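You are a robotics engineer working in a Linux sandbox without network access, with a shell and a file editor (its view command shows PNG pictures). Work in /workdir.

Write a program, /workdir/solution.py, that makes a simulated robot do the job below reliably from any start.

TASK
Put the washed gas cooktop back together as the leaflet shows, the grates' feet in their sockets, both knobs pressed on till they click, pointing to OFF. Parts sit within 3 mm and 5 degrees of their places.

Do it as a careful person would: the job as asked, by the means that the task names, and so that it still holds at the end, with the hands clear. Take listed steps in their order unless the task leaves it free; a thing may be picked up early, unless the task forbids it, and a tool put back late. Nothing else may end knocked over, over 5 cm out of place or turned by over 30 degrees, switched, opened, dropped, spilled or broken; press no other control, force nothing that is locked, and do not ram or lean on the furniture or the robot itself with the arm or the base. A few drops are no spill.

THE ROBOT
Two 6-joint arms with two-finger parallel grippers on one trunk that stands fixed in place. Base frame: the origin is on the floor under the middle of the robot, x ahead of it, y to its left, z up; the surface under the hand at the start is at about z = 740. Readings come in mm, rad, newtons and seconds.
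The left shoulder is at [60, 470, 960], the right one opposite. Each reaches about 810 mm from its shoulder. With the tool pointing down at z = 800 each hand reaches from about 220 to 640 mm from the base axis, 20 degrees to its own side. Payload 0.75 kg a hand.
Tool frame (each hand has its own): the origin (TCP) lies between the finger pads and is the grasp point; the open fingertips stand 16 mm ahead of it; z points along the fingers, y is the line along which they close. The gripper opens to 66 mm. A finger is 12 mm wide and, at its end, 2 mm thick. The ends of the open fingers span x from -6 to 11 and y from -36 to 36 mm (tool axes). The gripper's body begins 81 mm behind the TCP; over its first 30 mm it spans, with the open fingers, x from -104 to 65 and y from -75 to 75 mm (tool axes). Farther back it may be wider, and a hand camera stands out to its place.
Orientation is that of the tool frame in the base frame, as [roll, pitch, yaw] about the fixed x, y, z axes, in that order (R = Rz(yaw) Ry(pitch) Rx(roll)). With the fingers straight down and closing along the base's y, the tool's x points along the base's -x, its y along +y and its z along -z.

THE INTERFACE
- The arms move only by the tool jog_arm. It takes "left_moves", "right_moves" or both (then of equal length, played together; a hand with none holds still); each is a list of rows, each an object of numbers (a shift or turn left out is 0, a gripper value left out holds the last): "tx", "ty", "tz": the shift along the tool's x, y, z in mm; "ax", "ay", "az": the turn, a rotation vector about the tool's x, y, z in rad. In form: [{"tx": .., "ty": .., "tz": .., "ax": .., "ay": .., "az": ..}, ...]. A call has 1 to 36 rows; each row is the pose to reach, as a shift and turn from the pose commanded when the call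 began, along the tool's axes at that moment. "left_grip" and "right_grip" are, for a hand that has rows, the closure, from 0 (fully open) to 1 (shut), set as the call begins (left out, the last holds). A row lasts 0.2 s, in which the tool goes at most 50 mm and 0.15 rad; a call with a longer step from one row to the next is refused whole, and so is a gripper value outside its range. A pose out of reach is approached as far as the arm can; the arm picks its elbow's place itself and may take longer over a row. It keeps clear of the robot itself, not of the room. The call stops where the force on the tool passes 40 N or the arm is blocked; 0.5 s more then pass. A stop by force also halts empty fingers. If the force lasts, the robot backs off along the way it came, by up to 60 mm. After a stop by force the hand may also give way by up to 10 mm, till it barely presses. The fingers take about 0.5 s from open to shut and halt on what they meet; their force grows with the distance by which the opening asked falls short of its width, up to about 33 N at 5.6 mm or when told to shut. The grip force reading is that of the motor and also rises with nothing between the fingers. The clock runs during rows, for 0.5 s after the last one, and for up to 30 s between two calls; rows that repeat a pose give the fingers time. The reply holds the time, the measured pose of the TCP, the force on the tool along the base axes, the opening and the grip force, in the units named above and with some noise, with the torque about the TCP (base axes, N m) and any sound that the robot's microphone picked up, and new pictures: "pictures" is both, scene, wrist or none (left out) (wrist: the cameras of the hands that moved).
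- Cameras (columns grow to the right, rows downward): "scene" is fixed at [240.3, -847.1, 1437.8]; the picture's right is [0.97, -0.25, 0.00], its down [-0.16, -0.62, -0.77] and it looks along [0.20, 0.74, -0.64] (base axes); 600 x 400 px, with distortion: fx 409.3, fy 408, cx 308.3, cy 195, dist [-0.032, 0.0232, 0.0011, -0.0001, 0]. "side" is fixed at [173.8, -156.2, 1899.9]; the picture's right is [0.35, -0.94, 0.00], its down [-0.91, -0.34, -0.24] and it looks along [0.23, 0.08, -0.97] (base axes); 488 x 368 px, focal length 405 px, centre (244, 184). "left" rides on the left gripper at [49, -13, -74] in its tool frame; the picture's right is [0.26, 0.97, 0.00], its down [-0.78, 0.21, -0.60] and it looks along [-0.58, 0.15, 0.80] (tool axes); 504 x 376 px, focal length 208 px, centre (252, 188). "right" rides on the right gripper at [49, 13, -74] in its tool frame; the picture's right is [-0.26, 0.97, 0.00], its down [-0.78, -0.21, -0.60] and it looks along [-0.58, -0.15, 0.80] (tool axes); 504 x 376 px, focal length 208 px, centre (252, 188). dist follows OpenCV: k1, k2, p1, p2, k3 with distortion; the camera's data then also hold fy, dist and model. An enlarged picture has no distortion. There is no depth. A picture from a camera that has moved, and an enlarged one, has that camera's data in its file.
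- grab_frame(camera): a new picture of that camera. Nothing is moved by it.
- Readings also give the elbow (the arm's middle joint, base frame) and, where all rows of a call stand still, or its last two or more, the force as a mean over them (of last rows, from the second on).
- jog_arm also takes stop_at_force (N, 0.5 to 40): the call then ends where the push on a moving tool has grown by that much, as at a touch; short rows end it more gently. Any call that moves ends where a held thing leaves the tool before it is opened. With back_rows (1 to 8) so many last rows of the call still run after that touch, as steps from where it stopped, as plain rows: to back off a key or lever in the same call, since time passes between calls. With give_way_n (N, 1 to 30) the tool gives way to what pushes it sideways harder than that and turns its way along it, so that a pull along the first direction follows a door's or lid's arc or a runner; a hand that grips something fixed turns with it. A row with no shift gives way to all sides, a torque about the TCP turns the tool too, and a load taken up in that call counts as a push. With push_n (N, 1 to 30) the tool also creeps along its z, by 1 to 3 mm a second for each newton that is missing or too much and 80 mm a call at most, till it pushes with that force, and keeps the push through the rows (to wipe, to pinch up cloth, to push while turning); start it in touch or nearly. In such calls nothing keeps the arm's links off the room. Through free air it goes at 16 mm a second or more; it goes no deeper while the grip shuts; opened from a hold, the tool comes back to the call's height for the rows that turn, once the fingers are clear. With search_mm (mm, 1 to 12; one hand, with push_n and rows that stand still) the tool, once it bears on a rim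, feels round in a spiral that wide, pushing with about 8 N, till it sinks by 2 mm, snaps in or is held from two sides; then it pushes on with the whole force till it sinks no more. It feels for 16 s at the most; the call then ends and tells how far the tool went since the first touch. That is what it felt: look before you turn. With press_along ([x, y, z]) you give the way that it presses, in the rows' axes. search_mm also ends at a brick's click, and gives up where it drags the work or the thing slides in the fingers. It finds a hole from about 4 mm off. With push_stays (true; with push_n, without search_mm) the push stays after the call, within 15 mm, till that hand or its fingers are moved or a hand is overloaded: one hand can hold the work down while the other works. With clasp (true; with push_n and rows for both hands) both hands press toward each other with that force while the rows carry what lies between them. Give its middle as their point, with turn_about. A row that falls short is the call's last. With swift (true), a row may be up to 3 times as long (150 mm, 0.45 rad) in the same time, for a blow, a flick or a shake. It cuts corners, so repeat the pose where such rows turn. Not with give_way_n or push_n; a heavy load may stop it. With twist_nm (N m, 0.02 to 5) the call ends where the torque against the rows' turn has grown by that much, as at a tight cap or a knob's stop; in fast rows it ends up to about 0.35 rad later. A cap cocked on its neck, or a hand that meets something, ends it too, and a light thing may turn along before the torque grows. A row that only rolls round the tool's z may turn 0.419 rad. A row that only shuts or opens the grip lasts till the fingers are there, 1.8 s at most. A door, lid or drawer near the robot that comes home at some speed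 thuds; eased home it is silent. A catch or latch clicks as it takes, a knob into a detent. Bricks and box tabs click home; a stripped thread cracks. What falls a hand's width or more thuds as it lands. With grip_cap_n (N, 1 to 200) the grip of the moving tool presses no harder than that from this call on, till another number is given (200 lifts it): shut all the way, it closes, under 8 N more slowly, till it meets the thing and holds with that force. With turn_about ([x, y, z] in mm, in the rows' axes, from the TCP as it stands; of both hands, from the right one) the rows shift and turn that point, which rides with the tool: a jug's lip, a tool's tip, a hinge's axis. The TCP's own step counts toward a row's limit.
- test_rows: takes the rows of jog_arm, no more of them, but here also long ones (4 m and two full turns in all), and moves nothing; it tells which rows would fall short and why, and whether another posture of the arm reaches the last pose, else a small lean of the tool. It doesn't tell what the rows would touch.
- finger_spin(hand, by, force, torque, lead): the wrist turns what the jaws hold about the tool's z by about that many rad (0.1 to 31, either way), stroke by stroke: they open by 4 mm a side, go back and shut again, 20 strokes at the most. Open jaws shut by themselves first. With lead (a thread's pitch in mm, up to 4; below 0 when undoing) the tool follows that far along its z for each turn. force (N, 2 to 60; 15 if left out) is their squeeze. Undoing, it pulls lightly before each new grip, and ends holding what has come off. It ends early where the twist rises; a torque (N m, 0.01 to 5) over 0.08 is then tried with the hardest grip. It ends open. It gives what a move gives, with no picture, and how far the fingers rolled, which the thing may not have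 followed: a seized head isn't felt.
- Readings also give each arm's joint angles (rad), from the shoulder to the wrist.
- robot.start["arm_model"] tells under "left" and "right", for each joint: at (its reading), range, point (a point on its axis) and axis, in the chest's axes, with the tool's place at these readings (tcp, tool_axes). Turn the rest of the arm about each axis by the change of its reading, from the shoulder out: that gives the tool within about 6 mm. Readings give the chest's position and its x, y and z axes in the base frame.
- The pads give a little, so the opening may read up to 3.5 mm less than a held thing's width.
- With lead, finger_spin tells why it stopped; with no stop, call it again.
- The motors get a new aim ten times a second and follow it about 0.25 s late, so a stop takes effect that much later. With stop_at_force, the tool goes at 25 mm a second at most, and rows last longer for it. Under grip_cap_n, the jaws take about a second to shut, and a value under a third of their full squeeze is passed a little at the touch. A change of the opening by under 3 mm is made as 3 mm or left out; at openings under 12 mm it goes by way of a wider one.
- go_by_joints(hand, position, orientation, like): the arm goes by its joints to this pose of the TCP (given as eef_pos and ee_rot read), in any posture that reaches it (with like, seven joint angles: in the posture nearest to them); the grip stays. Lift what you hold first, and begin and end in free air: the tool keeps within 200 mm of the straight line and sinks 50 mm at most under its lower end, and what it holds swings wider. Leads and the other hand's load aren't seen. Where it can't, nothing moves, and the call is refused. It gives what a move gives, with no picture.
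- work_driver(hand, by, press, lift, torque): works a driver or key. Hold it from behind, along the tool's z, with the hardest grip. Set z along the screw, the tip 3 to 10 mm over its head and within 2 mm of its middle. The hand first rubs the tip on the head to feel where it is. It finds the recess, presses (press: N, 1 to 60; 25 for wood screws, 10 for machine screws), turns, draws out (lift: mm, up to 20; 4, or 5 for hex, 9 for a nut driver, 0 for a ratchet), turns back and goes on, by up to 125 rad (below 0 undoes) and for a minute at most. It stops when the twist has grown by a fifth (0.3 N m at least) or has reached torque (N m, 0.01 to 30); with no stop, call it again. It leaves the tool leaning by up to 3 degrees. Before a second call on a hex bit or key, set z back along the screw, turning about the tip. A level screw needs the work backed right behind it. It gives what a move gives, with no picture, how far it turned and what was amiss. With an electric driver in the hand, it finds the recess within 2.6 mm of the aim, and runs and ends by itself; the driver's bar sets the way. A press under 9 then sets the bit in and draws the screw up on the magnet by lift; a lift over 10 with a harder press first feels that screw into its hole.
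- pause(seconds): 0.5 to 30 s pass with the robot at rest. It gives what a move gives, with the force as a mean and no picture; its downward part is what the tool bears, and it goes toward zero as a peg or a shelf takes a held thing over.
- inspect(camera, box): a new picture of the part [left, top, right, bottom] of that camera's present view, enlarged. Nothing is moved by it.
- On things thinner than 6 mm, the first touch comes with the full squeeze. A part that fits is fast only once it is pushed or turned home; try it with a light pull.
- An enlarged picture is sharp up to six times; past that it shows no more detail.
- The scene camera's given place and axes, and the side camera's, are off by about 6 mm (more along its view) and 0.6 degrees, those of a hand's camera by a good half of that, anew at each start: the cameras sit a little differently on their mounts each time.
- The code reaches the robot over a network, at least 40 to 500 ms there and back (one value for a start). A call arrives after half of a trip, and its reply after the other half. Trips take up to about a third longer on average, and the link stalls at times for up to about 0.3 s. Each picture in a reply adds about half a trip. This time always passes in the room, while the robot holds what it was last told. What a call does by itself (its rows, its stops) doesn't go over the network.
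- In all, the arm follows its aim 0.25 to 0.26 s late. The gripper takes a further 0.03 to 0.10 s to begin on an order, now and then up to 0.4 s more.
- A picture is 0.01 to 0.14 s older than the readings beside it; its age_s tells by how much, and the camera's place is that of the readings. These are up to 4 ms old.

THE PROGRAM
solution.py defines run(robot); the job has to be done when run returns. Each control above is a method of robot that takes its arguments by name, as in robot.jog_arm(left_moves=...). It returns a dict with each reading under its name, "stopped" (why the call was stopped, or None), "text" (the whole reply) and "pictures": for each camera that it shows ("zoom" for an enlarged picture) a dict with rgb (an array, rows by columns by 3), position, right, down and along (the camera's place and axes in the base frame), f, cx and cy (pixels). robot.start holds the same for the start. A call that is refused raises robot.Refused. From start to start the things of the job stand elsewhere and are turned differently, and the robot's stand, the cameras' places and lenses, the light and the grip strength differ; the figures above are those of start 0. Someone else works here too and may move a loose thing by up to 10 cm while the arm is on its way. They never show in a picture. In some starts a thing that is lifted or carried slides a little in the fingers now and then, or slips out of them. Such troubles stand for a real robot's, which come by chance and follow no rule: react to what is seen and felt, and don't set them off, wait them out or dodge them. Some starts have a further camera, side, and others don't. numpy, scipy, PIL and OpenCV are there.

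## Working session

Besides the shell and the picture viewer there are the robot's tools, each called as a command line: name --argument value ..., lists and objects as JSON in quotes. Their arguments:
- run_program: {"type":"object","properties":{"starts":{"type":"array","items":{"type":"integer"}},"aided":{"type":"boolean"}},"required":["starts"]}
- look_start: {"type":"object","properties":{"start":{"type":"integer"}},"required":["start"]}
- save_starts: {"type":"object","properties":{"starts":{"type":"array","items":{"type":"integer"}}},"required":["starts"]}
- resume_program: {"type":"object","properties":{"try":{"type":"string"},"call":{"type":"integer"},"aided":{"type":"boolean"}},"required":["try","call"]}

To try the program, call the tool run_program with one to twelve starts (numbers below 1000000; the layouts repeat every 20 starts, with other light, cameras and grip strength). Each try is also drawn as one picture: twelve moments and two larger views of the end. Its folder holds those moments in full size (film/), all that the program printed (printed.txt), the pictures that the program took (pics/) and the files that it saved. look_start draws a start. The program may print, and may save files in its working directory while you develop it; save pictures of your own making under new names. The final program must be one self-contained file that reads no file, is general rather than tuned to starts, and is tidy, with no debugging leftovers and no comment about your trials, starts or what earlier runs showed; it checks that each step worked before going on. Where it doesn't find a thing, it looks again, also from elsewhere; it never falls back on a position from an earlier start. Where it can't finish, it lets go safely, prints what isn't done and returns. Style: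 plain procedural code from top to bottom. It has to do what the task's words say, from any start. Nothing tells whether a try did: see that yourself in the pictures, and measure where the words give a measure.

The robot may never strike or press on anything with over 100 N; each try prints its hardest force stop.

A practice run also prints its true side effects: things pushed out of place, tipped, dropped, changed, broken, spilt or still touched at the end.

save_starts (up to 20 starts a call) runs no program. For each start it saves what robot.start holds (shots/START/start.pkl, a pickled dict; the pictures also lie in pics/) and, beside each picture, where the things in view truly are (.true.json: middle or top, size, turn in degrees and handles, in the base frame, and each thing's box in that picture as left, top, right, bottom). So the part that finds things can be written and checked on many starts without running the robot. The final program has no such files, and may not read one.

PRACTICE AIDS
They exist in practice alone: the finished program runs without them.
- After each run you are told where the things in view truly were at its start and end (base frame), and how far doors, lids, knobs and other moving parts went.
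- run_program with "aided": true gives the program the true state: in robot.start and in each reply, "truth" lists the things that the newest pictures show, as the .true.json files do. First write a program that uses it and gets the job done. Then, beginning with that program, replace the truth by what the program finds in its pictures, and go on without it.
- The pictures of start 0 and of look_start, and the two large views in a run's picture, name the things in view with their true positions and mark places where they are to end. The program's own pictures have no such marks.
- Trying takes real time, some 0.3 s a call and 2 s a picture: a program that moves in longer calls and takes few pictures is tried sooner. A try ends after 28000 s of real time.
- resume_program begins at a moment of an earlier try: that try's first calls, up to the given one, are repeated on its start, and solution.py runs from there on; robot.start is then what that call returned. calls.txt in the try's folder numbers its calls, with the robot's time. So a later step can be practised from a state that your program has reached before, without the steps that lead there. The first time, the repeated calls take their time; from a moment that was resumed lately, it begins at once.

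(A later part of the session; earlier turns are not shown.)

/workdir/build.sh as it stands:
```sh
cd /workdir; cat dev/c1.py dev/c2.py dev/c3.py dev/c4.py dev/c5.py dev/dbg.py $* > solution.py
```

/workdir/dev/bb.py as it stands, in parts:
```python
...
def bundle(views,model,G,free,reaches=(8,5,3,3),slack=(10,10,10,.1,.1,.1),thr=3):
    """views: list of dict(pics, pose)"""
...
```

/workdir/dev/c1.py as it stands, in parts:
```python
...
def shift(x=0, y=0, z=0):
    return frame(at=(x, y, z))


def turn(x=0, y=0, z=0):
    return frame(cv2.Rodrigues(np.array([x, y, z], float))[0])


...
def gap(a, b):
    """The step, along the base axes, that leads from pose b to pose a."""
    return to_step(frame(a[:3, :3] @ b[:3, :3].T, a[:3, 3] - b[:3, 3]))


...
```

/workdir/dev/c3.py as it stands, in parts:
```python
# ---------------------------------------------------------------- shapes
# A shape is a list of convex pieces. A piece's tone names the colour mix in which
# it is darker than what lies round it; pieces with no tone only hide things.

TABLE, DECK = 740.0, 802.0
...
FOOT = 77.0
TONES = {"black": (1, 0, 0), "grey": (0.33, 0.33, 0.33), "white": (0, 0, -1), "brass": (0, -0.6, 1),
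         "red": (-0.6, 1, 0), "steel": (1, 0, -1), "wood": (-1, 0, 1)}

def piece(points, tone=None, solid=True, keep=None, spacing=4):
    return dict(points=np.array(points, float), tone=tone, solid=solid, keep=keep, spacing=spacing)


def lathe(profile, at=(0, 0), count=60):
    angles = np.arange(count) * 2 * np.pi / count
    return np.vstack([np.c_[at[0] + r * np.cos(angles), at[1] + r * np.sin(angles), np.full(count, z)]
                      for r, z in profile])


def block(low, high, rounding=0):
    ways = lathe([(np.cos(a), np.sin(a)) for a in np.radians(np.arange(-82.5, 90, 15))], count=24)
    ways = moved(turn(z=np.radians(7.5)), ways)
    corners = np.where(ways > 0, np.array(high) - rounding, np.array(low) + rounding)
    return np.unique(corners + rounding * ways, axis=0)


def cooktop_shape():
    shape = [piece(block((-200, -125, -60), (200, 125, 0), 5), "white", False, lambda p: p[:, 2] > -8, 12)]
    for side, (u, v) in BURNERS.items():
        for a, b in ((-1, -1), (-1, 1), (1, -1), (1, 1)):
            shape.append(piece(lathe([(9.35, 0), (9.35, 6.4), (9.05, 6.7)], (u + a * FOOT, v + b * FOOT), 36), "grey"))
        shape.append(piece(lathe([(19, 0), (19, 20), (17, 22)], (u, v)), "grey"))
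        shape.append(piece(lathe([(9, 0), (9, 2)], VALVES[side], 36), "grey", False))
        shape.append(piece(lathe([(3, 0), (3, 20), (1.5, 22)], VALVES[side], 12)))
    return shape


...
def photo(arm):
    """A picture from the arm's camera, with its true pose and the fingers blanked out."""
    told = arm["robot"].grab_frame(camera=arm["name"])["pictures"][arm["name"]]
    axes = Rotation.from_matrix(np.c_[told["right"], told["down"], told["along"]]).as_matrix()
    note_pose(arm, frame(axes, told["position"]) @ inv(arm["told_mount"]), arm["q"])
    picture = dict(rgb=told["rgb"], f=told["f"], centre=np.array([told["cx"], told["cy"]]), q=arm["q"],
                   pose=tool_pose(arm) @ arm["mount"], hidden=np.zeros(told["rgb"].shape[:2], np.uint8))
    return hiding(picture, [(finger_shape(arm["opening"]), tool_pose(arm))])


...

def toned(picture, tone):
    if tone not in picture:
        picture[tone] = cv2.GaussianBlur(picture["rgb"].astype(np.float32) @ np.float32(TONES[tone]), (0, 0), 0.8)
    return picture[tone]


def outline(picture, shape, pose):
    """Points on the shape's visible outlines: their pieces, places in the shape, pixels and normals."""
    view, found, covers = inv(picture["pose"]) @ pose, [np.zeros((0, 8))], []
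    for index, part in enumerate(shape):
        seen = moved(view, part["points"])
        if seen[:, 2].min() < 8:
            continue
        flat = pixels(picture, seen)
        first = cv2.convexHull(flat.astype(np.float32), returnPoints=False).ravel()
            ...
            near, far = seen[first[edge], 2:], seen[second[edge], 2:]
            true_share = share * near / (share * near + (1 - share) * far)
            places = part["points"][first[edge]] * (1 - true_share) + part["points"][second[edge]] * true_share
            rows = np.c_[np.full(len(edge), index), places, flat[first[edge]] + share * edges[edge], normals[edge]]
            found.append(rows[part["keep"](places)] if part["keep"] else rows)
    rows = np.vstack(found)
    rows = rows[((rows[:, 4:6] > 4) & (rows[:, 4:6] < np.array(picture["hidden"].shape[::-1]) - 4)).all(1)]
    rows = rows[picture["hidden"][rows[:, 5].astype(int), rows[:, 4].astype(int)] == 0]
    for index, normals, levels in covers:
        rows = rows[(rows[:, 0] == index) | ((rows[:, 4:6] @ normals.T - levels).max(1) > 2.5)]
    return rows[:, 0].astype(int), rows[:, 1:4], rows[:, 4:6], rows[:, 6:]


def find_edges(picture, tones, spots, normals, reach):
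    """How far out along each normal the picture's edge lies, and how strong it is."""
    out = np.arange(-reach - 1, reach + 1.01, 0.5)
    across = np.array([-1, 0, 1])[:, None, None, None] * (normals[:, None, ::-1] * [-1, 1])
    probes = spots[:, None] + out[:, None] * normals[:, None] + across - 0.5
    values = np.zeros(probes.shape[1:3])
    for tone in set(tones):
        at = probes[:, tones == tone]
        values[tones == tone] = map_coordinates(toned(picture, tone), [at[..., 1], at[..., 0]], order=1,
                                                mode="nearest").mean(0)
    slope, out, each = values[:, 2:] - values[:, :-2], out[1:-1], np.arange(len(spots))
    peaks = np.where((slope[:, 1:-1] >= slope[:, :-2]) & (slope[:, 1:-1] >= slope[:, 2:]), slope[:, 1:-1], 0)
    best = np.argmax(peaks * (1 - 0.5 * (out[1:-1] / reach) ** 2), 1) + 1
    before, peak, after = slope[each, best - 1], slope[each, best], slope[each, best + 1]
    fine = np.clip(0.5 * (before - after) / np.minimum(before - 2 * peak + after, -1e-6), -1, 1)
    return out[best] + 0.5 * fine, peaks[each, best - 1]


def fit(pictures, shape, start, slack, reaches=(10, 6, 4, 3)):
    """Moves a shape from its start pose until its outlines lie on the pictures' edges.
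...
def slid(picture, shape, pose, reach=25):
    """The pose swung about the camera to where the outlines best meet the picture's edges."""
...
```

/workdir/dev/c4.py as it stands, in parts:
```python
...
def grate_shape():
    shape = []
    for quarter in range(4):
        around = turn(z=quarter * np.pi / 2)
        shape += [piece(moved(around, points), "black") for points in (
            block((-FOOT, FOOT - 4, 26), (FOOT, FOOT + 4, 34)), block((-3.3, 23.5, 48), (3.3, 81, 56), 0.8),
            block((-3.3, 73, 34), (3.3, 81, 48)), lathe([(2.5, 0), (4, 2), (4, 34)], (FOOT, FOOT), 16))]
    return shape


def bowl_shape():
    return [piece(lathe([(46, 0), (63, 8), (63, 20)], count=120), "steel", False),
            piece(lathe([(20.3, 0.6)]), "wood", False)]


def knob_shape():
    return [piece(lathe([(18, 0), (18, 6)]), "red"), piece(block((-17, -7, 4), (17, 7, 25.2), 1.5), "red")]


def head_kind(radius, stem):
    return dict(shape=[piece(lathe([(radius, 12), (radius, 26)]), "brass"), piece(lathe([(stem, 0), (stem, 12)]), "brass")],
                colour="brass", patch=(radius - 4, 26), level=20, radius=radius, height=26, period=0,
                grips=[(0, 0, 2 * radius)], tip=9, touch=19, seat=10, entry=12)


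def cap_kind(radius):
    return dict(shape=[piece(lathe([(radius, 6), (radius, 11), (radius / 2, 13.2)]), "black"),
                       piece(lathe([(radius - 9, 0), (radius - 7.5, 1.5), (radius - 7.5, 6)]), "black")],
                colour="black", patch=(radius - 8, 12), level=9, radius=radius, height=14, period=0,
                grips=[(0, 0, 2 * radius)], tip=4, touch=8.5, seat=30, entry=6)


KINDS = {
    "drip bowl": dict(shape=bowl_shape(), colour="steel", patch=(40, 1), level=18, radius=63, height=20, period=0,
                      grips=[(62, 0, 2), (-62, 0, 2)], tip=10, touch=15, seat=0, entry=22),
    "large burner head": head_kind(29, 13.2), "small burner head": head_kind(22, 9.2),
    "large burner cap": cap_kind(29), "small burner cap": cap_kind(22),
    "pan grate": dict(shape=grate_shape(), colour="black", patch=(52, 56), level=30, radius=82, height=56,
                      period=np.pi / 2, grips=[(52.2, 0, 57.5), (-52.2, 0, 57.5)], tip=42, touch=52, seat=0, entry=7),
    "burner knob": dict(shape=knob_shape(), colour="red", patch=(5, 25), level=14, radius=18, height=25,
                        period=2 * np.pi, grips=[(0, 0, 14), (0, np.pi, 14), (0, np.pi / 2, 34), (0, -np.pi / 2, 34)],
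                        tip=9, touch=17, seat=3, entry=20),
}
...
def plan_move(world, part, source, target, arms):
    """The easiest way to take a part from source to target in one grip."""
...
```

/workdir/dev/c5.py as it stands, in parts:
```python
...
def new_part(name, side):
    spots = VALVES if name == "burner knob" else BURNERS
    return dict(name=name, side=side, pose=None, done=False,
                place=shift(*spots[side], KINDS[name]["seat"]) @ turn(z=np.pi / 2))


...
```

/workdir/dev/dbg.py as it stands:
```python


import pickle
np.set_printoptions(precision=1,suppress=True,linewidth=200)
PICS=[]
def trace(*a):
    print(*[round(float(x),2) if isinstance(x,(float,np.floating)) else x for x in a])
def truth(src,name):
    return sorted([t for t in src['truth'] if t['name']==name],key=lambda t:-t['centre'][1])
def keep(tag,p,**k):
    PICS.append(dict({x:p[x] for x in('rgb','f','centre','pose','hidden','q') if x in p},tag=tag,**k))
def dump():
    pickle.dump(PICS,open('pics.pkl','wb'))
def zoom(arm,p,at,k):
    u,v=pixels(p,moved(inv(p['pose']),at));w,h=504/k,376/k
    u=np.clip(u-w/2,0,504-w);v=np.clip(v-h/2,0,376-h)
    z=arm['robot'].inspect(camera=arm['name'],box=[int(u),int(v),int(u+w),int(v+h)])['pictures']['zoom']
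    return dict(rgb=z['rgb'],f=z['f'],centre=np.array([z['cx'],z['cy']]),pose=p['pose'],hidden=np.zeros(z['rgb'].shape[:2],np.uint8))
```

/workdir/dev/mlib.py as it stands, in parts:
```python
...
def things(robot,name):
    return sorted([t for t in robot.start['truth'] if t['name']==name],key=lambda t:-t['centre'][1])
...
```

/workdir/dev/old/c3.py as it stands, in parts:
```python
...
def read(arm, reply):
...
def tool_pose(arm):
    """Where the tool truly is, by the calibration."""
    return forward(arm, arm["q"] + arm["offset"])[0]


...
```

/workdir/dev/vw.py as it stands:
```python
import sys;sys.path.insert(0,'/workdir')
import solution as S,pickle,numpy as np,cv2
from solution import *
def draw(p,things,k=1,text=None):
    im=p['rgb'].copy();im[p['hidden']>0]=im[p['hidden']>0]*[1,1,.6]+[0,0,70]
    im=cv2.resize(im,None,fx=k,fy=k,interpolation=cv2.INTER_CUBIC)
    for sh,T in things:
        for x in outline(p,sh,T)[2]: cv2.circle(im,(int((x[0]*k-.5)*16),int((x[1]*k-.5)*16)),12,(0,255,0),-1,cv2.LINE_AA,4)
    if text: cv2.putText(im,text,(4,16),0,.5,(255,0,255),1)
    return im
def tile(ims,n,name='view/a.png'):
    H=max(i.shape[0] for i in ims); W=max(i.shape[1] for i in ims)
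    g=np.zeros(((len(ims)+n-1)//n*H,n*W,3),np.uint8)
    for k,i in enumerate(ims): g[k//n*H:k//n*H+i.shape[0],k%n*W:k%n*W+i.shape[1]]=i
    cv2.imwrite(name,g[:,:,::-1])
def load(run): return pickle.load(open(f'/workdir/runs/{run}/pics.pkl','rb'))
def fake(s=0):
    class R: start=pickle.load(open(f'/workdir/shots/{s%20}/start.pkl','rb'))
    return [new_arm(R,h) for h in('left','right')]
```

View /workdir/view/a.png

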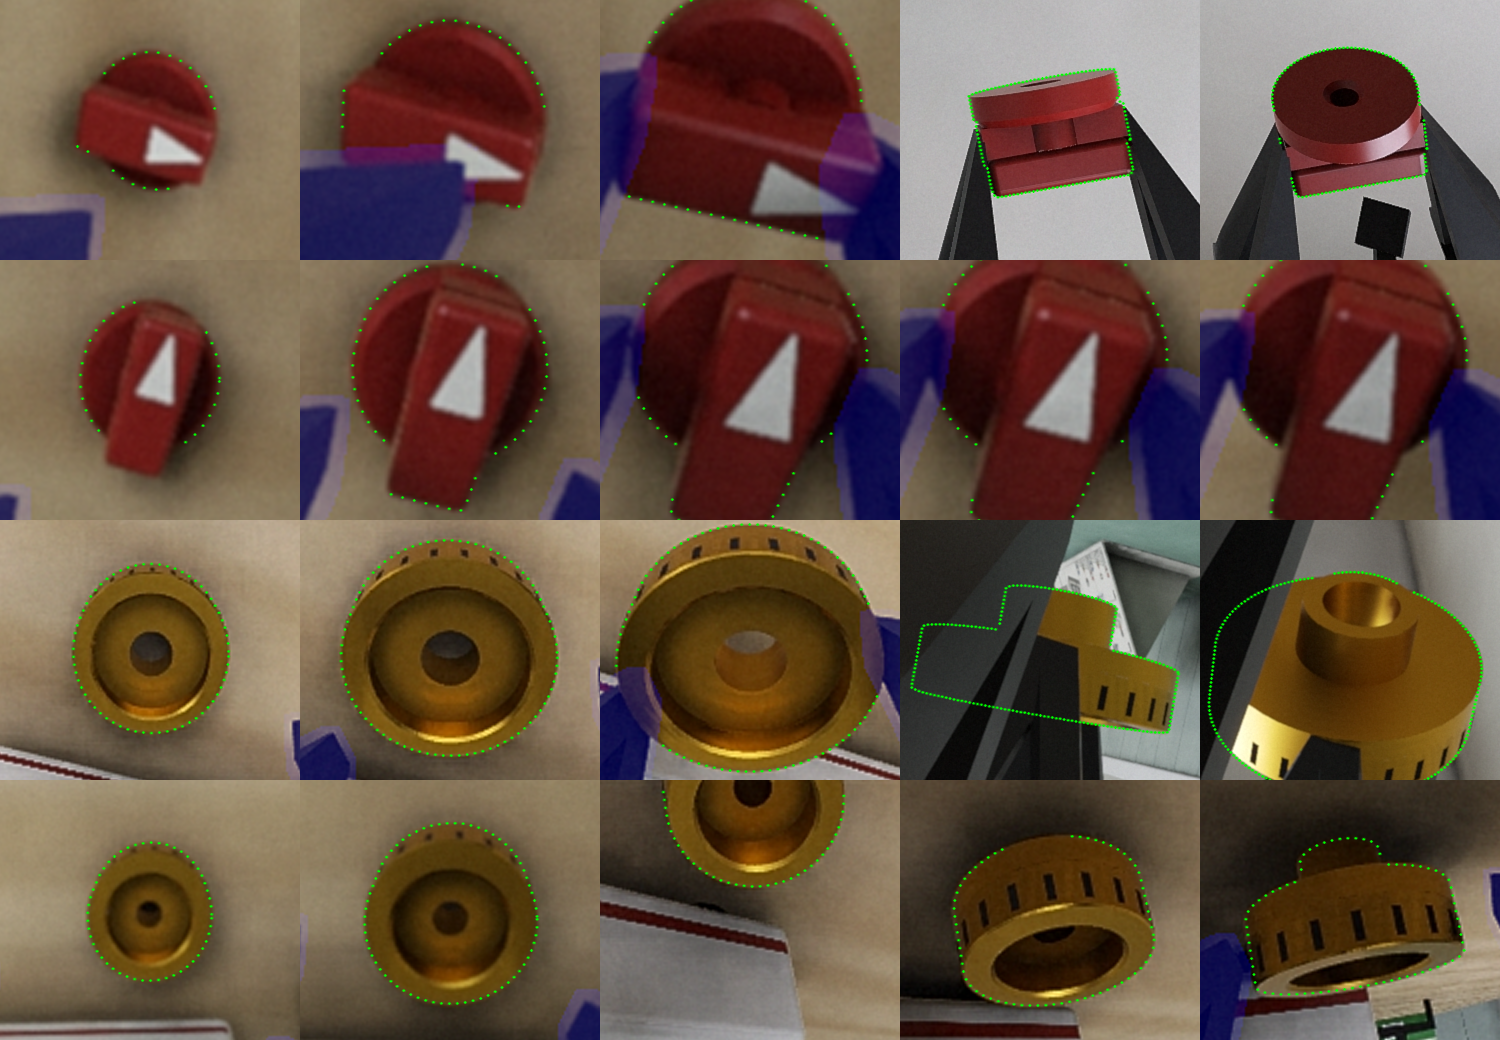

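View /workdir/view/b.png

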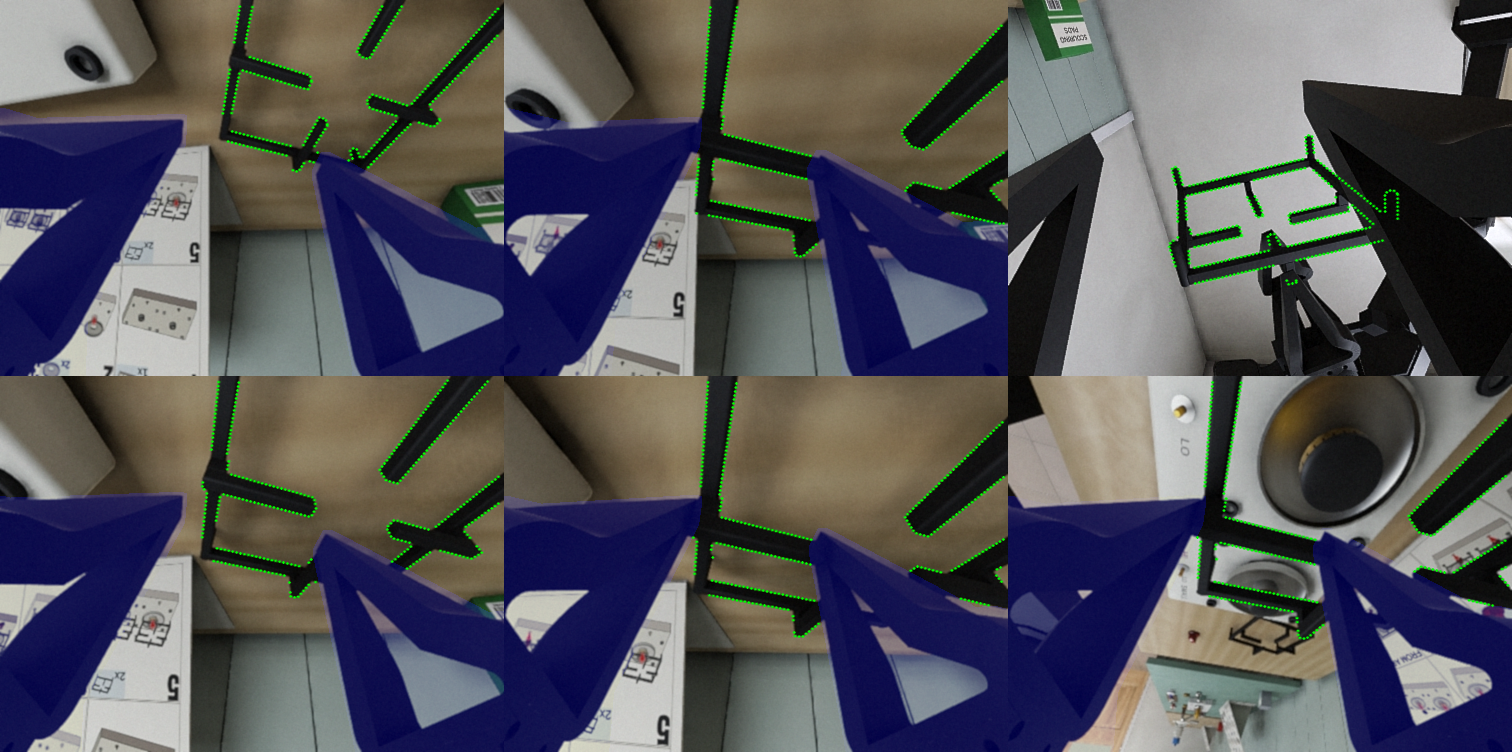

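```bash
cd /workdir && cat > dev/a5.py <<'E'
from bb import *
P=load('016_start0')
K=[p for p in P if p.get('name')=='drip bowl']
print([p['tag'] for p in K])
ims=[K[i]['rgb'] for i in (0,2,4,5,6,7,8,9,16)]
tile(ims,3)
E
python3 dev/a5.py
```

```text
['look', 'look', 'look', 'held', 'held', 'held', 'held', 'held', 'held', 'placed', 'look', 'look', 'look', 'held', 'held', 'held', 'held', 'held', 'held', 'placed']
```

View /workdir/view/a.png

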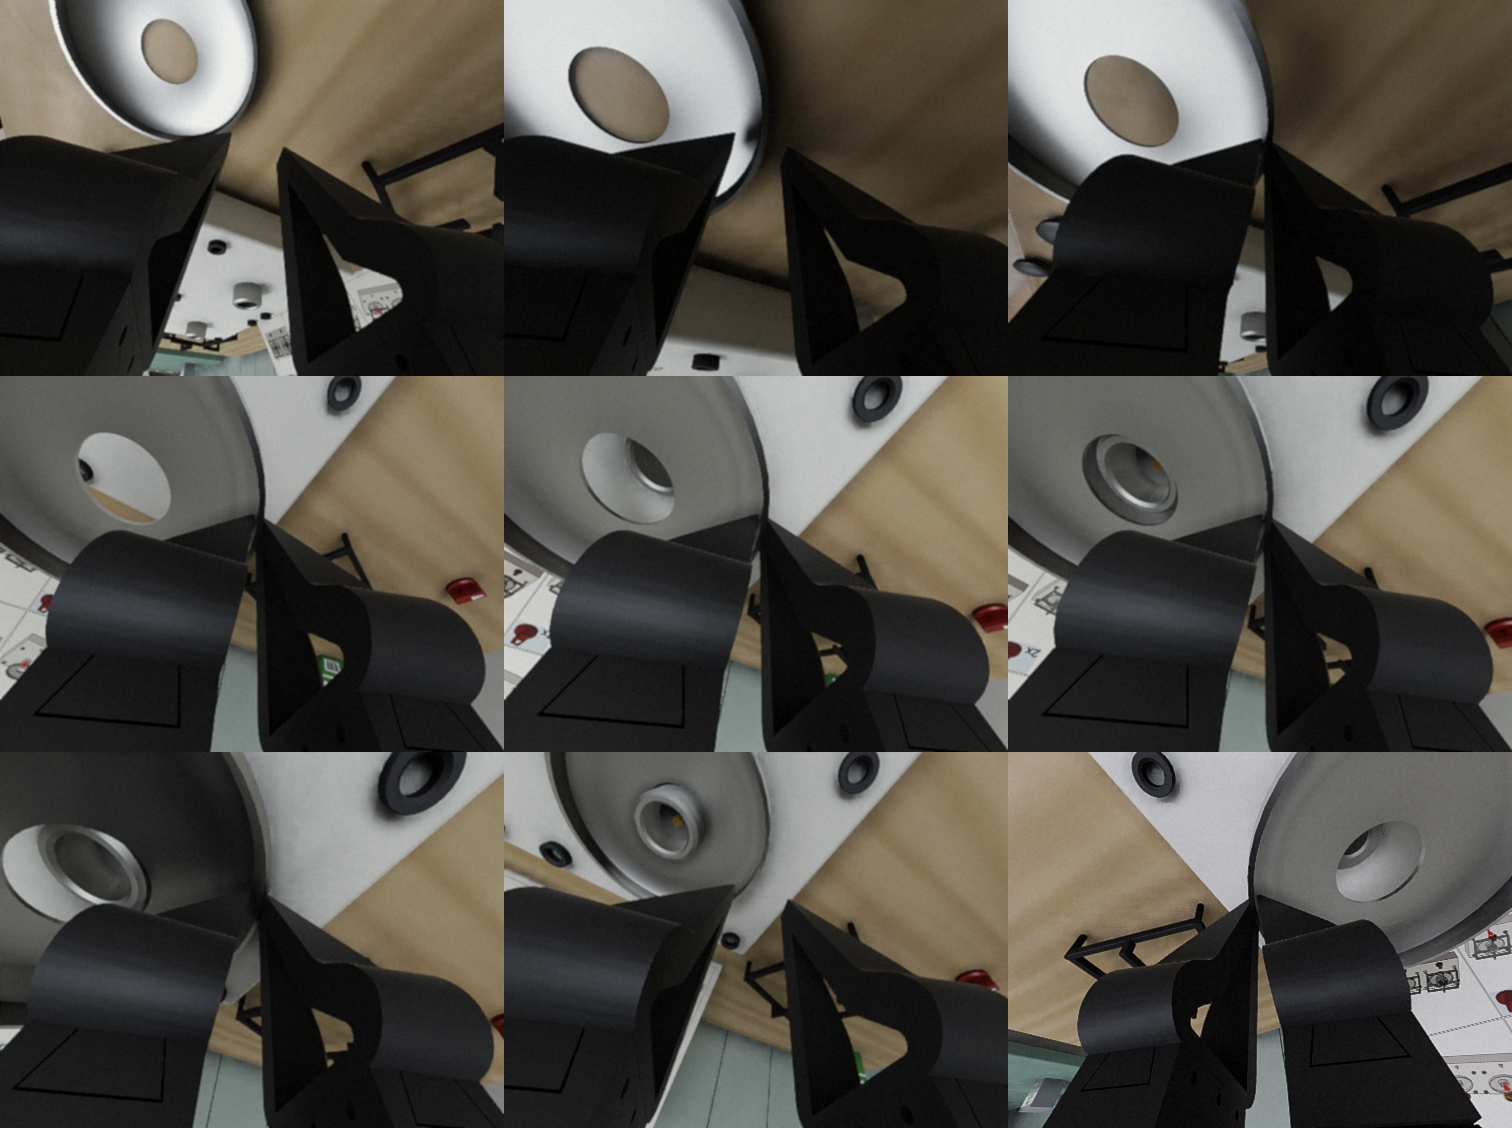

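```bash
cd /workdir && python3 - <<'E'
s=open('dev/c3.py').read()
s=s.replace('''# A shape is a list of convex pieces. A piece's tone names the colour mix in which
# it is darker than what lies round it; pieces with no tone only hide things.''','''# A shape is a list of convex pieces. A piece's tone names the colour mixes in one of
# which it is darker than what lies round it; pieces with no tone only hide things.''')
a=s.index('TONES = {');b=s.index('def piece')
s=s[:a]+'''TONES = {"black": [(1, 0, 0)], "grey": [(0.33, 0.33, 0.33)], "white": [(0, 0, -1)], "brass": [(0, -0.6, 1)],
         "red": [(-0.6, 1, 0)], "steel": [(1, 0, -1), (0.3, 0.3, 0.3)],
         "hole": [(-1, 0, 1), (0.3, 0.3, 0.3), (-0.3, -0.3, -0.3)]}


'''+s[b:]
s=s.replace('''    picture = dict(rgb=told["rgb"], f=told["f"], centre=np.array([told["cx"], told["cy"]]), q=arm["q"],
                   pose=tool_pose(arm) @ arm["mount"], hidden=np.zeros(told["rgb"].shape[:2], np.uint8))''','''    picture = dict(rgb=told["rgb"], smooth=cv2.GaussianBlur(np.float32(told["rgb"]), (0, 0), 0.8), f=told["f"],
                   centre=np.array([told["cx"], told["cy"]]), q=arm["q"], pose=tool_pose(arm) @ arm["mount"],
                   hidden=np.zeros(told["rgb"].shape[:2], np.uint8))''')
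a=s.index('def toned');b=s.index('def outline')
s=s[:a]+'''def toned(picture, tone):
    return picture["smooth"] @ np.float32(TONES[tone][0])


def colours_at(picture, spots):
    at = [spots[..., 1] - 0.5, spots[..., 0] - 0.5]
    return np.stack([map_coordinates(picture["smooth"][..., k], at, order=1, mode="nearest") for k in range(3)], -1)


'''+s[b:]
s=s.replace('.max(1) > 2.5)]','.max(1) > 1.2)]')
a=s.index('    probes = spots[:, None]');b=s.index('    peaks = np.where')
s=s[:a]+'''    colours = colours_at(picture, spots[:, None] + out[:, None] * normals[:, None] + across).mean(0)
    change, out, each = colours[:, 2:] - colours[:, :-2], out[1:-1], np.arange(len(spots))
    slope = np.zeros(change.shape[:2])
    for tone in set(tones):
        slope[tones == tone] = (change[tones == tone] @ np.transpose(TONES[tone])).max(2)
'''+s[b:]
open('dev/c3.py','w').write(s)
s=open('dev/c4.py').read()
a=s.index('            block((-FOOT, FOOT - 4');b=s.index('    return shape')
s=s[:a]+'''            block((-FOOT, FOOT - 3.8, 27), (FOOT, FOOT + 3.8, 35.8), 0.8), block((-3.2, 24.3, 46.7), (3.2, 80.6, 56), 0.8),
            block((-3, 71.4, 34), (3, 80.8, 48)), lathe([(2.4, 0), (3.9, 2), (3.9, 36)], (FOOT, FOOT), 16))]
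'''+s[b:]
s=s.replace('"wood", False','"hole", False')
s=s.replace('''    return [piece(lathe([(18, 0), (18, 6)]), "red"), piece(block((-17, -7, 4), (17, 7, 25.2), 1.5), "red")]''','''    return [piece(lathe([(18, 0), (18, 6), (16, 8)]), "red", spacing=3),
            piece(block((-17, -7.1, 7), (17, 7.1, 25.2), 1.5), "red", False, lambda p: p[:, 2] > 16, 3)]''')
s=s.replace('head_kind(29, 13.2)','head_kind(29, 13)').replace('head_kind(22, 9.2)','head_kind(22, 9)')
s=s.replace('grips=[(52.2, 0, 57.5), (-52.2, 0, 57.5)], tip=42','grips=[(52.5, 0, 57), (-52.5, 0, 57)], tip=47.5')
s=s.replace('tip=9, touch=17, seat=3, entry=20','tip=11.5, touch=20, seat=2.5, entry=20').replace('tip=10, touch=15','tip=12, touch=16').replace('tip=4, touch=8.5','tip=5, touch=8.5')
open('dev/c4.py','w').write(s)
s=open('dev/vw.py').read()
s=s.replace("def load(run): return pickle.load(open(f'/workdir/runs/{run}/pics.pkl','rb'))","""def load(run):
    P=pickle.load(open(f'/workdir/runs/{run}/pics.pkl','rb'))
    for p in P:
        if 'rgb' in p: p['smooth']=cv2.GaussianBlur(np.float32(p['rgb']),(0,0),.8)
    return P""")
open('dev/vw.py','w').write(s)
E
sh build.sh
cat > dev/a6.py <<'E'
from bb import *
P=load('015_start0')+load('016_start0')
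def bowl(G): return [piece(lathe([(G['rb'],0),(G['R'],G['z']),(G['R'],20)],count=120),'steel',False),piece(lathe([(G['r'],G['h'])]),'hole',False)]
G=dict(rb=46,R=63,z=8,r=20.3,h=.6);V=[]
for p in P:
    if p.get('name')=='drip bowl' and p['tag']!='lookzoom':
        m=bowl(G);st=slid(p,m,p['found'],70) if p['tag']=='show' else p['found']
        pose,sc=fit([p],m,st,(8,8,8,.05,.05,.05),(12,8,5,3,3));print(p['tag'],round(sc,2),gap(pose,p['found'])[:3],np.degrees(gap(pose,p['found'])[3:]))
        if sc>.45: V.append(dict(pics=[p],pose=pose,slack=(10,10,10,.01,.01,.1) if p['tag'] in('look','placed') else (10,10,10,.1,.1,.1)))
G=bundle(V,bowl,G,['rb','z','r','h'])
tile([draw(v['pics'][0],[(bowl(G),v['pose'])])[:(376 if v['pics'][0]['tag']=='show' else 260)] for v in V[1::2][:12]],3)
E
python3 dev/a6.py
cat > dev/a7.py <<'E'
from vw import *
import json,glob,time
def mk(s):
    T={}
    for f in glob.glob(f'/workdir/shots/{s}/pics/*.true.json'):
        d=json.load(open(f));d=d if isinstance(d,list) else d.get('things',d)
        for t in d: T[(t['name'],tuple(t['centre']))]=t
    T=list(T.values());c=[t for t in T if t['name']=='gas cooktop'][0]
    w=dict(arms=fake(s),cooktop=shift(*c['centre'][:2],DECK)@turn(z=np.radians(c['yaw']))@shift(y=-12))
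    w['parts']=[new_part(n%z if '%' in n else n,sd) for n in ("drip bowl","%s burner head","%s burner cap","pan grate","burner knob") for z,sd in(('large','left'),('small','right'))]
    for p in w['parts']:
        c=sorted([t for t in T if t['name']==p['name']],key=lambda t:-t['centre'][1])
        c=[t for t in c if 'burner h' in p['name'] or 'cap' in p['name'] or (t['centre'][1]>w['cooktop'][1,3])==(p['side']=='left')]
        if c: p['pose']=shift(*c[0]['centre'][:2],TABLE)@turn(z=np.radians(c[0]['yaw']+90))
    return w
if __name__=='__main__':
  for s in range(20):
    w=mk(s);o=[];t=time.time()
    for p in w['parts']:
        if p['pose'] is None: o.append('    --   ');continue
        q=plan_move(w,p,p['pose'],w['cooktop']@p['place'],w['arms'])
        o.append('%s%5.0f/%2.0f'%(q['arm']['name'][0],q['cost'],np.degrees(q['lean'])) if 'arm' in q else '   inf   ')
        p['pose']=w['cooktop']@p['place']
    print('%2d'%s,w['cooktop'][:2,3].round(),' '.join(o),round(time.time()-t))
E
python3 dev/a7.py
```

```text
look 0.71 [ 0.6 -0.4 -3.9] [0.7 0.9 0. ]
look 0.69 [-0.1 -0.2  1.1] [1.2 0.3 0.3]
held 0.99 [ 3.6 -1.1  0.7] [ 1.2 -1.   0. ]
show 0.45 [ 47.9 -25.5 -73.5] [-19.1  -1.6  -8.2]
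show 0.17 [-43.8 -13.3  44.4] [  7.5 -10.8   6.5]
look 0.7 [ 0.6 -0.7 -5.6] [1.4 2.2 0.3]
look 0.8 [-0.7  0.6  2.8] [ 0.1 -0.6 -0. ]
look 0.75 [ 0.2 -0.2 -0.6] [-0.1 -0.6 -0. ]
held 0.75 [0.7 1.1 2.3] [-0.8  0.   0.4]
held 0.94 [-0.3 -1.4 -1.4] [-4.3  1.7  0. ]
held 0.93 [ 1.5  0.5 -1.3] [-0.1 -0.1 -0.8]
held 0.88 [ 1.7  0.2 -0.8] [ 0.3 -1.9 -0.8]
held 0.77 [-0.5  1.8  2. ] [ 1.7 -2.8 -0.3]
held 0.32 [ 2.1  1.1 -3.6] [ 1.4 -1.8 -0.2]
placed 0.35 [ 1.2 -1.3 -8.3] [ 1.8 -1.9  0.1]
look 0.72 [-0.3  0.8 -4.1] [ 0.5 -2.2 -0.1]
look 0.91 [ 0.1 -0.9  0.7] [-3.6  1.  -0.2]
look 0.83 [ 0.1 -0.7  0. ] [-3.4  0.6  0.3]
held 0.85 [-0.  -0.6  0.1] [-2.8  1.  -0.2]
held 0.89 [-0.   0.1 -0.2] [ 0.2 -0.1  0.6]
held 0.88 [ 0.6 -0.3 -0.3] [0.1 0.6 0.8]
held 0.89 [ 0.4  0.2 -0.9] [ 0.  -0.7  0.2]
held 0.72 [-1.1 -0.6 -0.9] [ 2.  -2.9 -0.2]
held 0.6 [-2.  -2.3  2.9] [-1.9  0.1  0.5]
placed 0.84 [ 2.5  2.4 -2.9] [-0.3  8.3  0.1]
2274 0.171 0.88 {'rb': 47.2, 'z': 14.54, 'r': 19.99, 'h': 2.21} [1.6 0.6 0.  0.2]
 0 [500.  -2.] l    0/ 6 r    0/ 6 l   55/30 r   60/46 l   11/14 r    1/14 l   15/14 r   15/10 l    4/ 2 r    3/ 2 1
 1 [542. 149.] l    0/ 2 r    8/42 l   53/14 l   59/26 l   11/ 6 l    4/26 l   15/ 6    inf    l    4/ 2 r   65/22 1
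 2 [529. -59.] l    3/22 r    0/ 2 l   61/46 r   54/26 l   15/26 r    0/10 l   17/26 r   15/10 l    6/ 2 r    0/ 2 1
 3 [551.  23.] l    1/10 r    1/18 l   58/42    inf    l   12/18 r    2/26 l   16/22 r   16/22 l    4/ 2 r    1/ 2 1
 4 [521.  70.] l    0/ 2 r    3/18 l   53/18 l   65/38 l   11/ 6 r    3/26 l   15/10 r   17/26 l    0/ 6 r    2/ 2 1
 5 [ 574. -101.] l    8/38 r    1/ 6 r   65/42 r   53/18 l   20/42 r    1/14 l   24/38 r   16/14 l   57/22 r    0/ 6 1
 6 [535. 150.] l    0/ 6 r    8/38 l  252/34 l   59/26 l   11/ 6 l    3/26 l   16/22 r   24/46 l    2/ 2 r    9/30 1
 7 [563. -50.] l    3/22 r    1/14    inf    r   54/26 l   15/30 r    2/22 l   18/22 r   16/22 l    3/10 r    2/ 2 1
 8 [495.  16.] l    0/ 2 r    1/ 6 l   54/22 l   67/46 l   11/10 r    2/14 l   15/ 6 r   15/18 l    1/ 2 r    6/ 2 1
 9 [557.  17.] l    1/10 r    2/18    inf       inf    l   13/18 r    2/26 l   16/18 r   17/22 l    6/ 2 r    1/ 2 1
10 [535. -48.] l    2/18 r    0/ 6 r   66/46 r   53/18 r   25/42 r    1/14 l   19/38 r   15/10 l    5/ 2 r   57/22 1
11 [525.  -6.] l    2/14 r    0/ 6 l   61/46 r   59/42 l   13/22 r    0/14 l   16/22 r   15/10 l    2/ 2 r    4/ 2 1
12 [502.   1.] l    0/ 2 r    1/ 6 l   57/38    inf    l   11/10 r    0/18 l   15/10 r   15/14 l    2/ 2 r    5/ 2 1
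13 [520. -60.] l    2/14 r    0/ 6 r   64/38    inf    l   14/22 r    1/14 l   16/18 r   15/10 l    3/ 2 r    8/ 2 1
14 [574.  24.] l    2/18 r    3/22 l   56/34    inf    l   14/22 r    4/30 l   16/22 r   17/26 l    1/ 2 r    2/ 6 1
15 [512.  -5.] l    0/ 6 r    0/10 l   55/30 r   57/38 l   12/14 r    1/18 l   15/14 r   15/14 l    4/ 2 r    4/ 2 1
16 [511.   1.] l    1/ 6 r    0/ 6 l   55/30 r   55/30 l   12/18 r    1/14 l   15/14 r   15/10 l    5/ 2 r    3/ 2 1
17 [507.  37.] l    0/ 2 r    1/10 l   53/18 r   56/34 l   11/10 r    1/22 l   15/ 6 r   16/18 l    1/ 2 r    1/ 2 1
18 [543.  35.] l    1/ 6 r    2/18 l   53/18    inf    l   12/14 r    2/26 l   17/30 r   16/22 l    2/10 r    1/ 6 1
19 [589.  12.] l    2/22 r    3/26 l   56/30    inf    l   15/26 r    3/30 l   20/38 r   18/34 l    5/ 2 r    4/ 6 1
```

View /workdir/view/a.png

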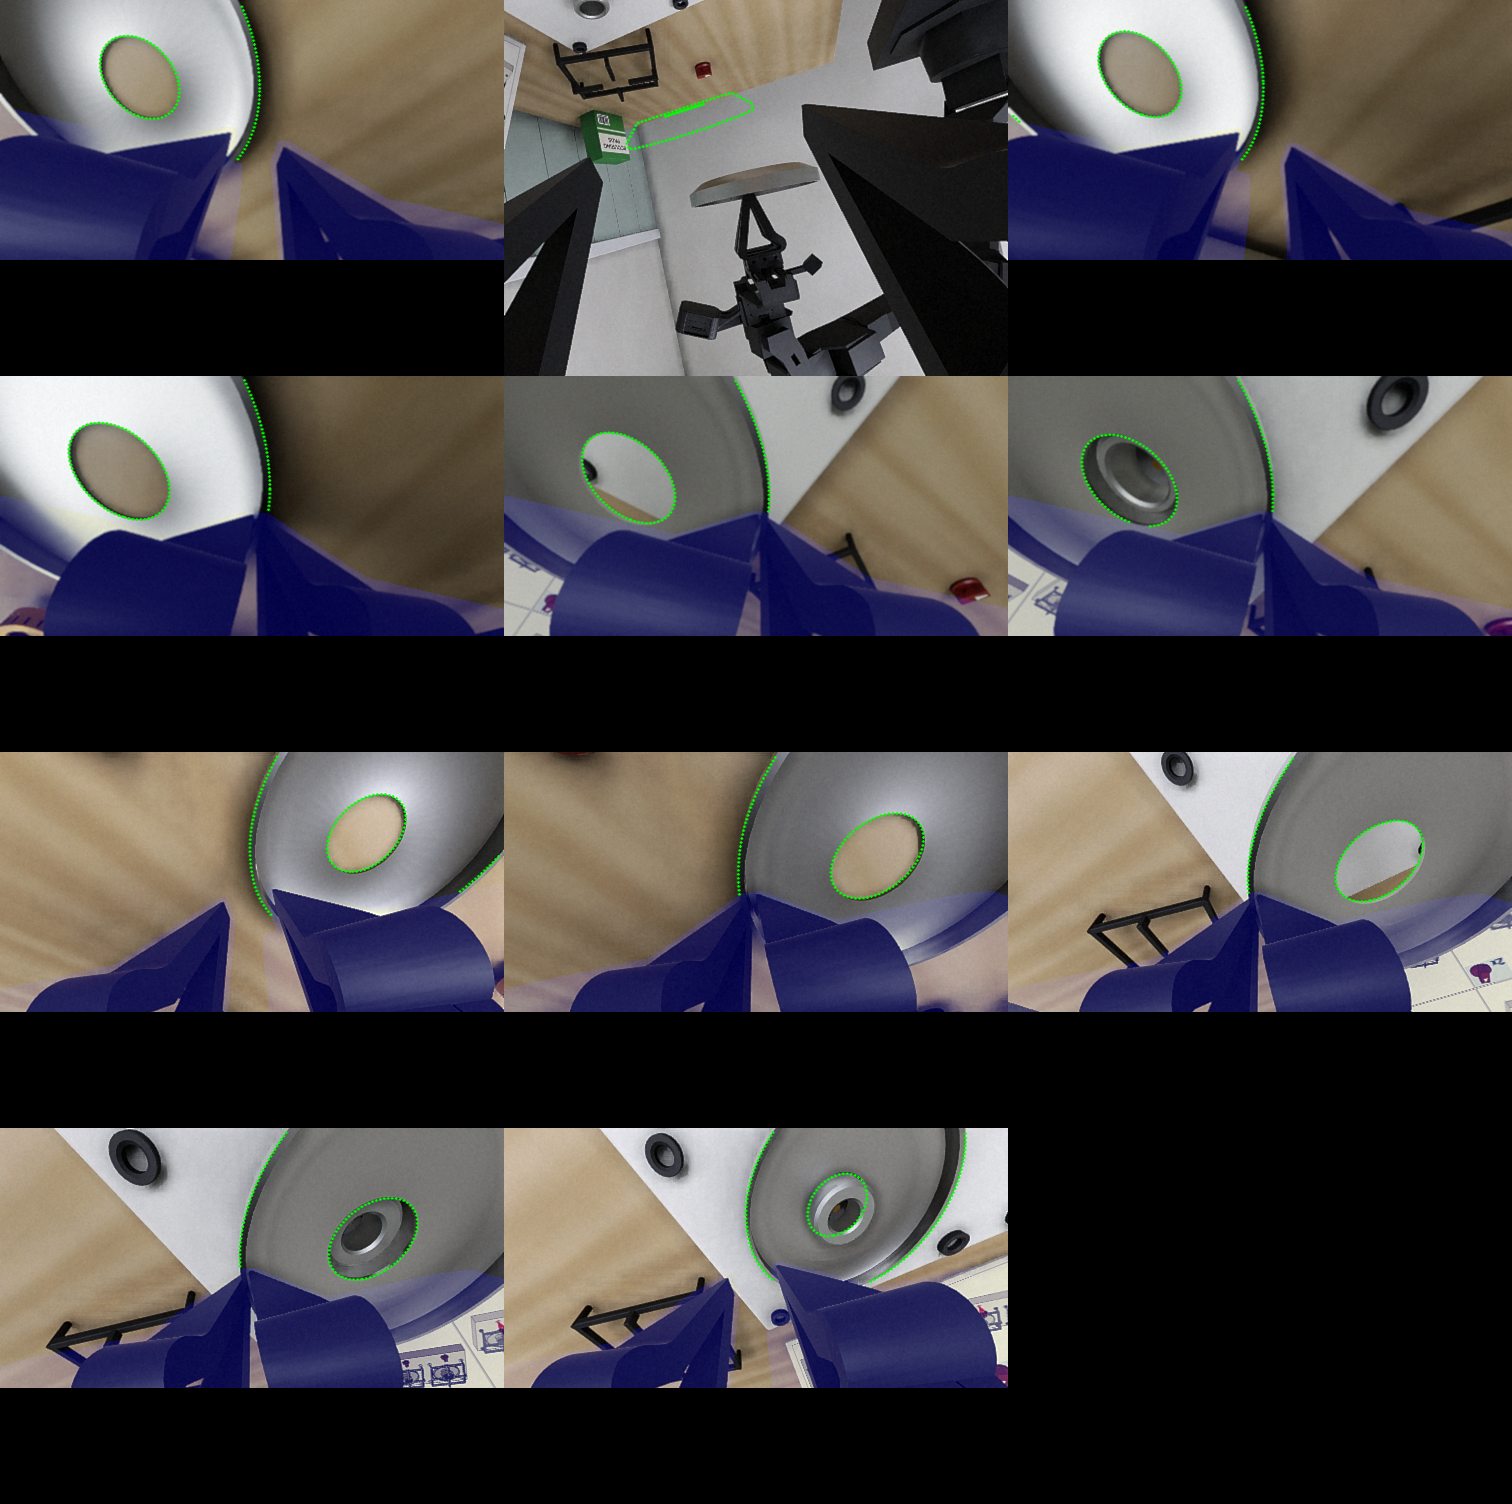

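```bash
cd /workdir && cat > dev/a5.py <<'E'
from bb import *
P=load('016_start0')
K=[p for p in P if p.get('name')=='burner knob' and p['tag'] in('look','placed','held')]
def knob(G): return knob_shape()+[piece([(G['a'],G['w'],25.2),(G['a'],-G['w'],25.2),(G['b'],0,25.2)],'white',False)]
G=dict(a=2,w=5,b=14.5);V=[]
for p in K:
    pose,sc=fit([p],knob(G),p['found'],(8,8,8,.03,.03,.05),(8,5,3,3));print(p['tag'],round(sc,2),gap(pose,p['found'])[:3],np.degrees(gap(pose,p['found'])[3:]))
    if sc>.8: V.append(dict(pics=[p],pose=pose))
bundle(V,knob,G,['a','w','b'])
E
python3 dev/a5.py | tail -28
```

```text
look 0.87 [ 0.2 -0.  -0.4] [-0.3 -0.7 -0. ]
look 0.87 [ 0.  -0.   0.2] [-0.6 -1.2 -0.9]
look 0.84 [ 0.  -0.1 -0. ] [-1.1 -0.3 -1.7]
held 0.85 [ 0. -0.  0.] [-0.6 -0.3 -1.1]
held 0.85 [ 0.  0. -0.] [ 0.1 -0.1 -0.1]
held 0.76 [-0.  -0.2 -0.5] [-0.2 -0.6 -0.1]
held 0.85 [ 0. -0.  0.] [-0.1  0.2 -0.5]
held 0.83 [ 0. -0.  0.] [-0.2  0.1 -0.3]
held 0.38 [ 0.1 -0.2  0.3] [-0.6  0.3 -0.6]
held 0.32 [-0.4 -2.7  3.5] [-0.5 -0.2 -0.1]
held 0.32 [1.7 0.8 5.5] [-0.1 -0.1  0.5]
held 0.32 [ 0.3 -2.2  3.9] [-0.6 -0.2  0.1]
placed 0.8 [-0.1 -0.  -0.1] [ 0.3  0.  -1.3]
look 0.9 [ 0.   0.1 -0.3] [0.  0.2 0. ]
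look 0.89 [-0.  -0.   0.1] [-0.1  0.8  0.5]
look 0.88 [-0.1 -0.   0.1] [-0.3  1.2  1.9]
held 0.86 [-0. -0.  0.] [-0.2  0.5  1.4]
held 0.87 [-0.  0.  0.] [ 0.1 -0.   0.5]
held 0.8 [-0.  0. -0.] [1.  0.5 2. ]
held 0.79 [-0.  -0.   0.1] [0.3 0.1 1.3]
held 0.79 [ 0. -0. -0.] [-0.1  0.   0.3]
held 0.8 [-0.   0.1 -0.1] [0.3 0.8 0.3]
held 0.76 [-0.  -0.1  0.1] [-0.5 -0.4  0.1]
held 0.76 [-0.  -0.1 -0.1] [-0.3  0.3 -0.4]
held 0.75 [-0.1 -0.1  0.1] [-0.6  0.4 -0.2]
placed 0.88 [-0.  -0.1 -0.3] [0.  0.1 0.4]
977 0.113 0.97 {'a': 1.8, 'w': 4.52, 'b': 17.16} [6.8 2.  0.5]
```

```bash
cd /workdir && python3 - <<'E'
s=open('dev/c3.py').read()
s=s.replace('''    for index, normals, levels in covers:
        rows = rows[(rows[:, 0] == index) | ((rows[:, 4:6] @ normals.T - levels).max(1) > 1.2)]''','''    solid = np.array([part["solid"] for part in shape])
    for index, normals, levels in covers:
        outside = (rows[:, 4:6] @ normals.T - levels).max(1) > 1.2
        rows = rows[outside | (rows[:, 0] == index) | ~solid[rows[:, 0].astype(int)]]''')
s=s.replace('''VALVES[side], 36), "grey", False))''','''VALVES[side], 36), "grey"))''')
s=s.replace('''"steel": [(1, 0, -1), (0.3, 0.3, 0.3)],
         "hole": [(-1, 0, 1), (0.3, 0.3, 0.3), (-0.3, -0.3, -0.3)]}''','''"steel": [(1, 0, -1)], "wood": [(-1, 0, 1)], "rim": [(0.3, 0.3, 0.3), (1, 0, -1)],
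         "hole": [(-0.3, -0.3, -0.3), (0.3, 0.3, 0.3), (-1, 0, 1)]}''')
open('dev/c3.py','w').write(s)
s=open('dev/c4.py').read()
a=s.index('def bowl_shape');b=s.index('def head_kind')
s=s[:a]+'''def bowl_shape(rim, hole):
    return [piece(lathe([(46, 0), (63, 10), (63, 20)], count=120), rim, False), piece(lathe([(20, 2)]), hole, False)]


def knob_shape():
    return [piece(lathe([(18, 0), (18, 6), (16, 8)]), "red", spacing=3),
            piece(block((-17, -7.1, 12), (17, 7.1, 25.2), 1.5), "red", spacing=3),
            piece([(3, 5, 25.2), (3, -5, 25.2), (16, 0, 25.2)], "white", False, spacing=3)]


'''+s[b:]
s=s.replace('shape=bowl_shape(), ','shape=bowl_shape("steel", "wood"), deck_shape=bowl_shape("rim", "hole"),\n                      ')
open('dev/c4.py','w').write(s)
s=open('dev/a5.py').read().replace("knob_shape()+","knob_shape()[:2]+").replace("a=2,w=5,b=14.5","a=3,w=5,b=16")
open('dev/a5.py','w').write(s)
E
sh build.sh; python3 dev/a5.py | tail -27
```

```text
look 0.94 [ 0.2 -0.  -0.6] [-1.  -0.3 -0.9]
look 0.9 [ 0.  -0.   0.1] [-1.1 -0.2 -1.7]
look 0.81 [ 0.  -0.1 -0.1] [-1.3  0.6 -1.8]
held 0.81 [-0. -0. -0.] [-0.6  0.6 -1. ]
held 0.83 [-0.  0. -0.] [0.2 0.6 0.1]
held 0.86 [ 0.  -0.1 -0.3] [-0.2 -1.2  0.1]
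held 0.82 [ 0.1  0.1 -0.1] [ 0.2 -1.8  0.9]
held 0.8 [ 0.1  0.1 -0.2] [ 0.2 -1.7  0.7]
held 0.37 [ 0.1 -0.1  0.3] [-1.1  1.1 -2.1]
held 0.35 [-0.9 -2.5  2.9] [-2.1 -0.1  0.6]
held 0.41 [1.4 0.9 5.3] [-2.7  1.5  0.9]
held 0.36 [-0.7 -1.8  2.4] [-1.6 -0.3  0.3]
placed 0.92 [-0.2 -0.1 -0.5] [ 2.  -2.8 -3.7]
look 0.92 [-0.   0.1 -0.3] [ 0.3  0.4 -0.1]
look 0.99 [-0.1  0.   0. ] [1.2 1.  0.3]
look 0.96 [-0.1  0.1 -0.1] [0.7 1.2 1.2]
held 0.94 [-0.   0.1 -0.1] [0.8 0.9 1.5]
held 0.98 [-0.   0.1 -0.1] [0.8 0.3 0.4]
held 0.89 [ 0.2 -0.  -0.2] [ 0.7 -1.5  1.9]
held 0.89 [0.1 0.  0. ] [ 0.5 -1.   1.5]
held 0.93 [ 0.2  0.  -0.2] [ 0.1 -1.3  0.7]
held 0.94 [ 0.1  0.  -0.3] [ 0.5 -0.4  0.3]
held 0.87 [ 0.1 -0.  -0.2] [-0.1 -1.1  0.1]
held 0.86 [ 0.1  0.  -0.1] [ 0.2 -1.2  0.5]
held 0.86 [ 0.1 -0.   0.1] [-0.2 -1.4  0.4]
placed 0.93 [ 0.  -0.1 -0.5] [ 0.2 -0.2  0.1]
1841 0.128 0.94 {'a': 2.15, 'w': 4.36, 'b': 16.92} [0.1 0.1 0.2]
```

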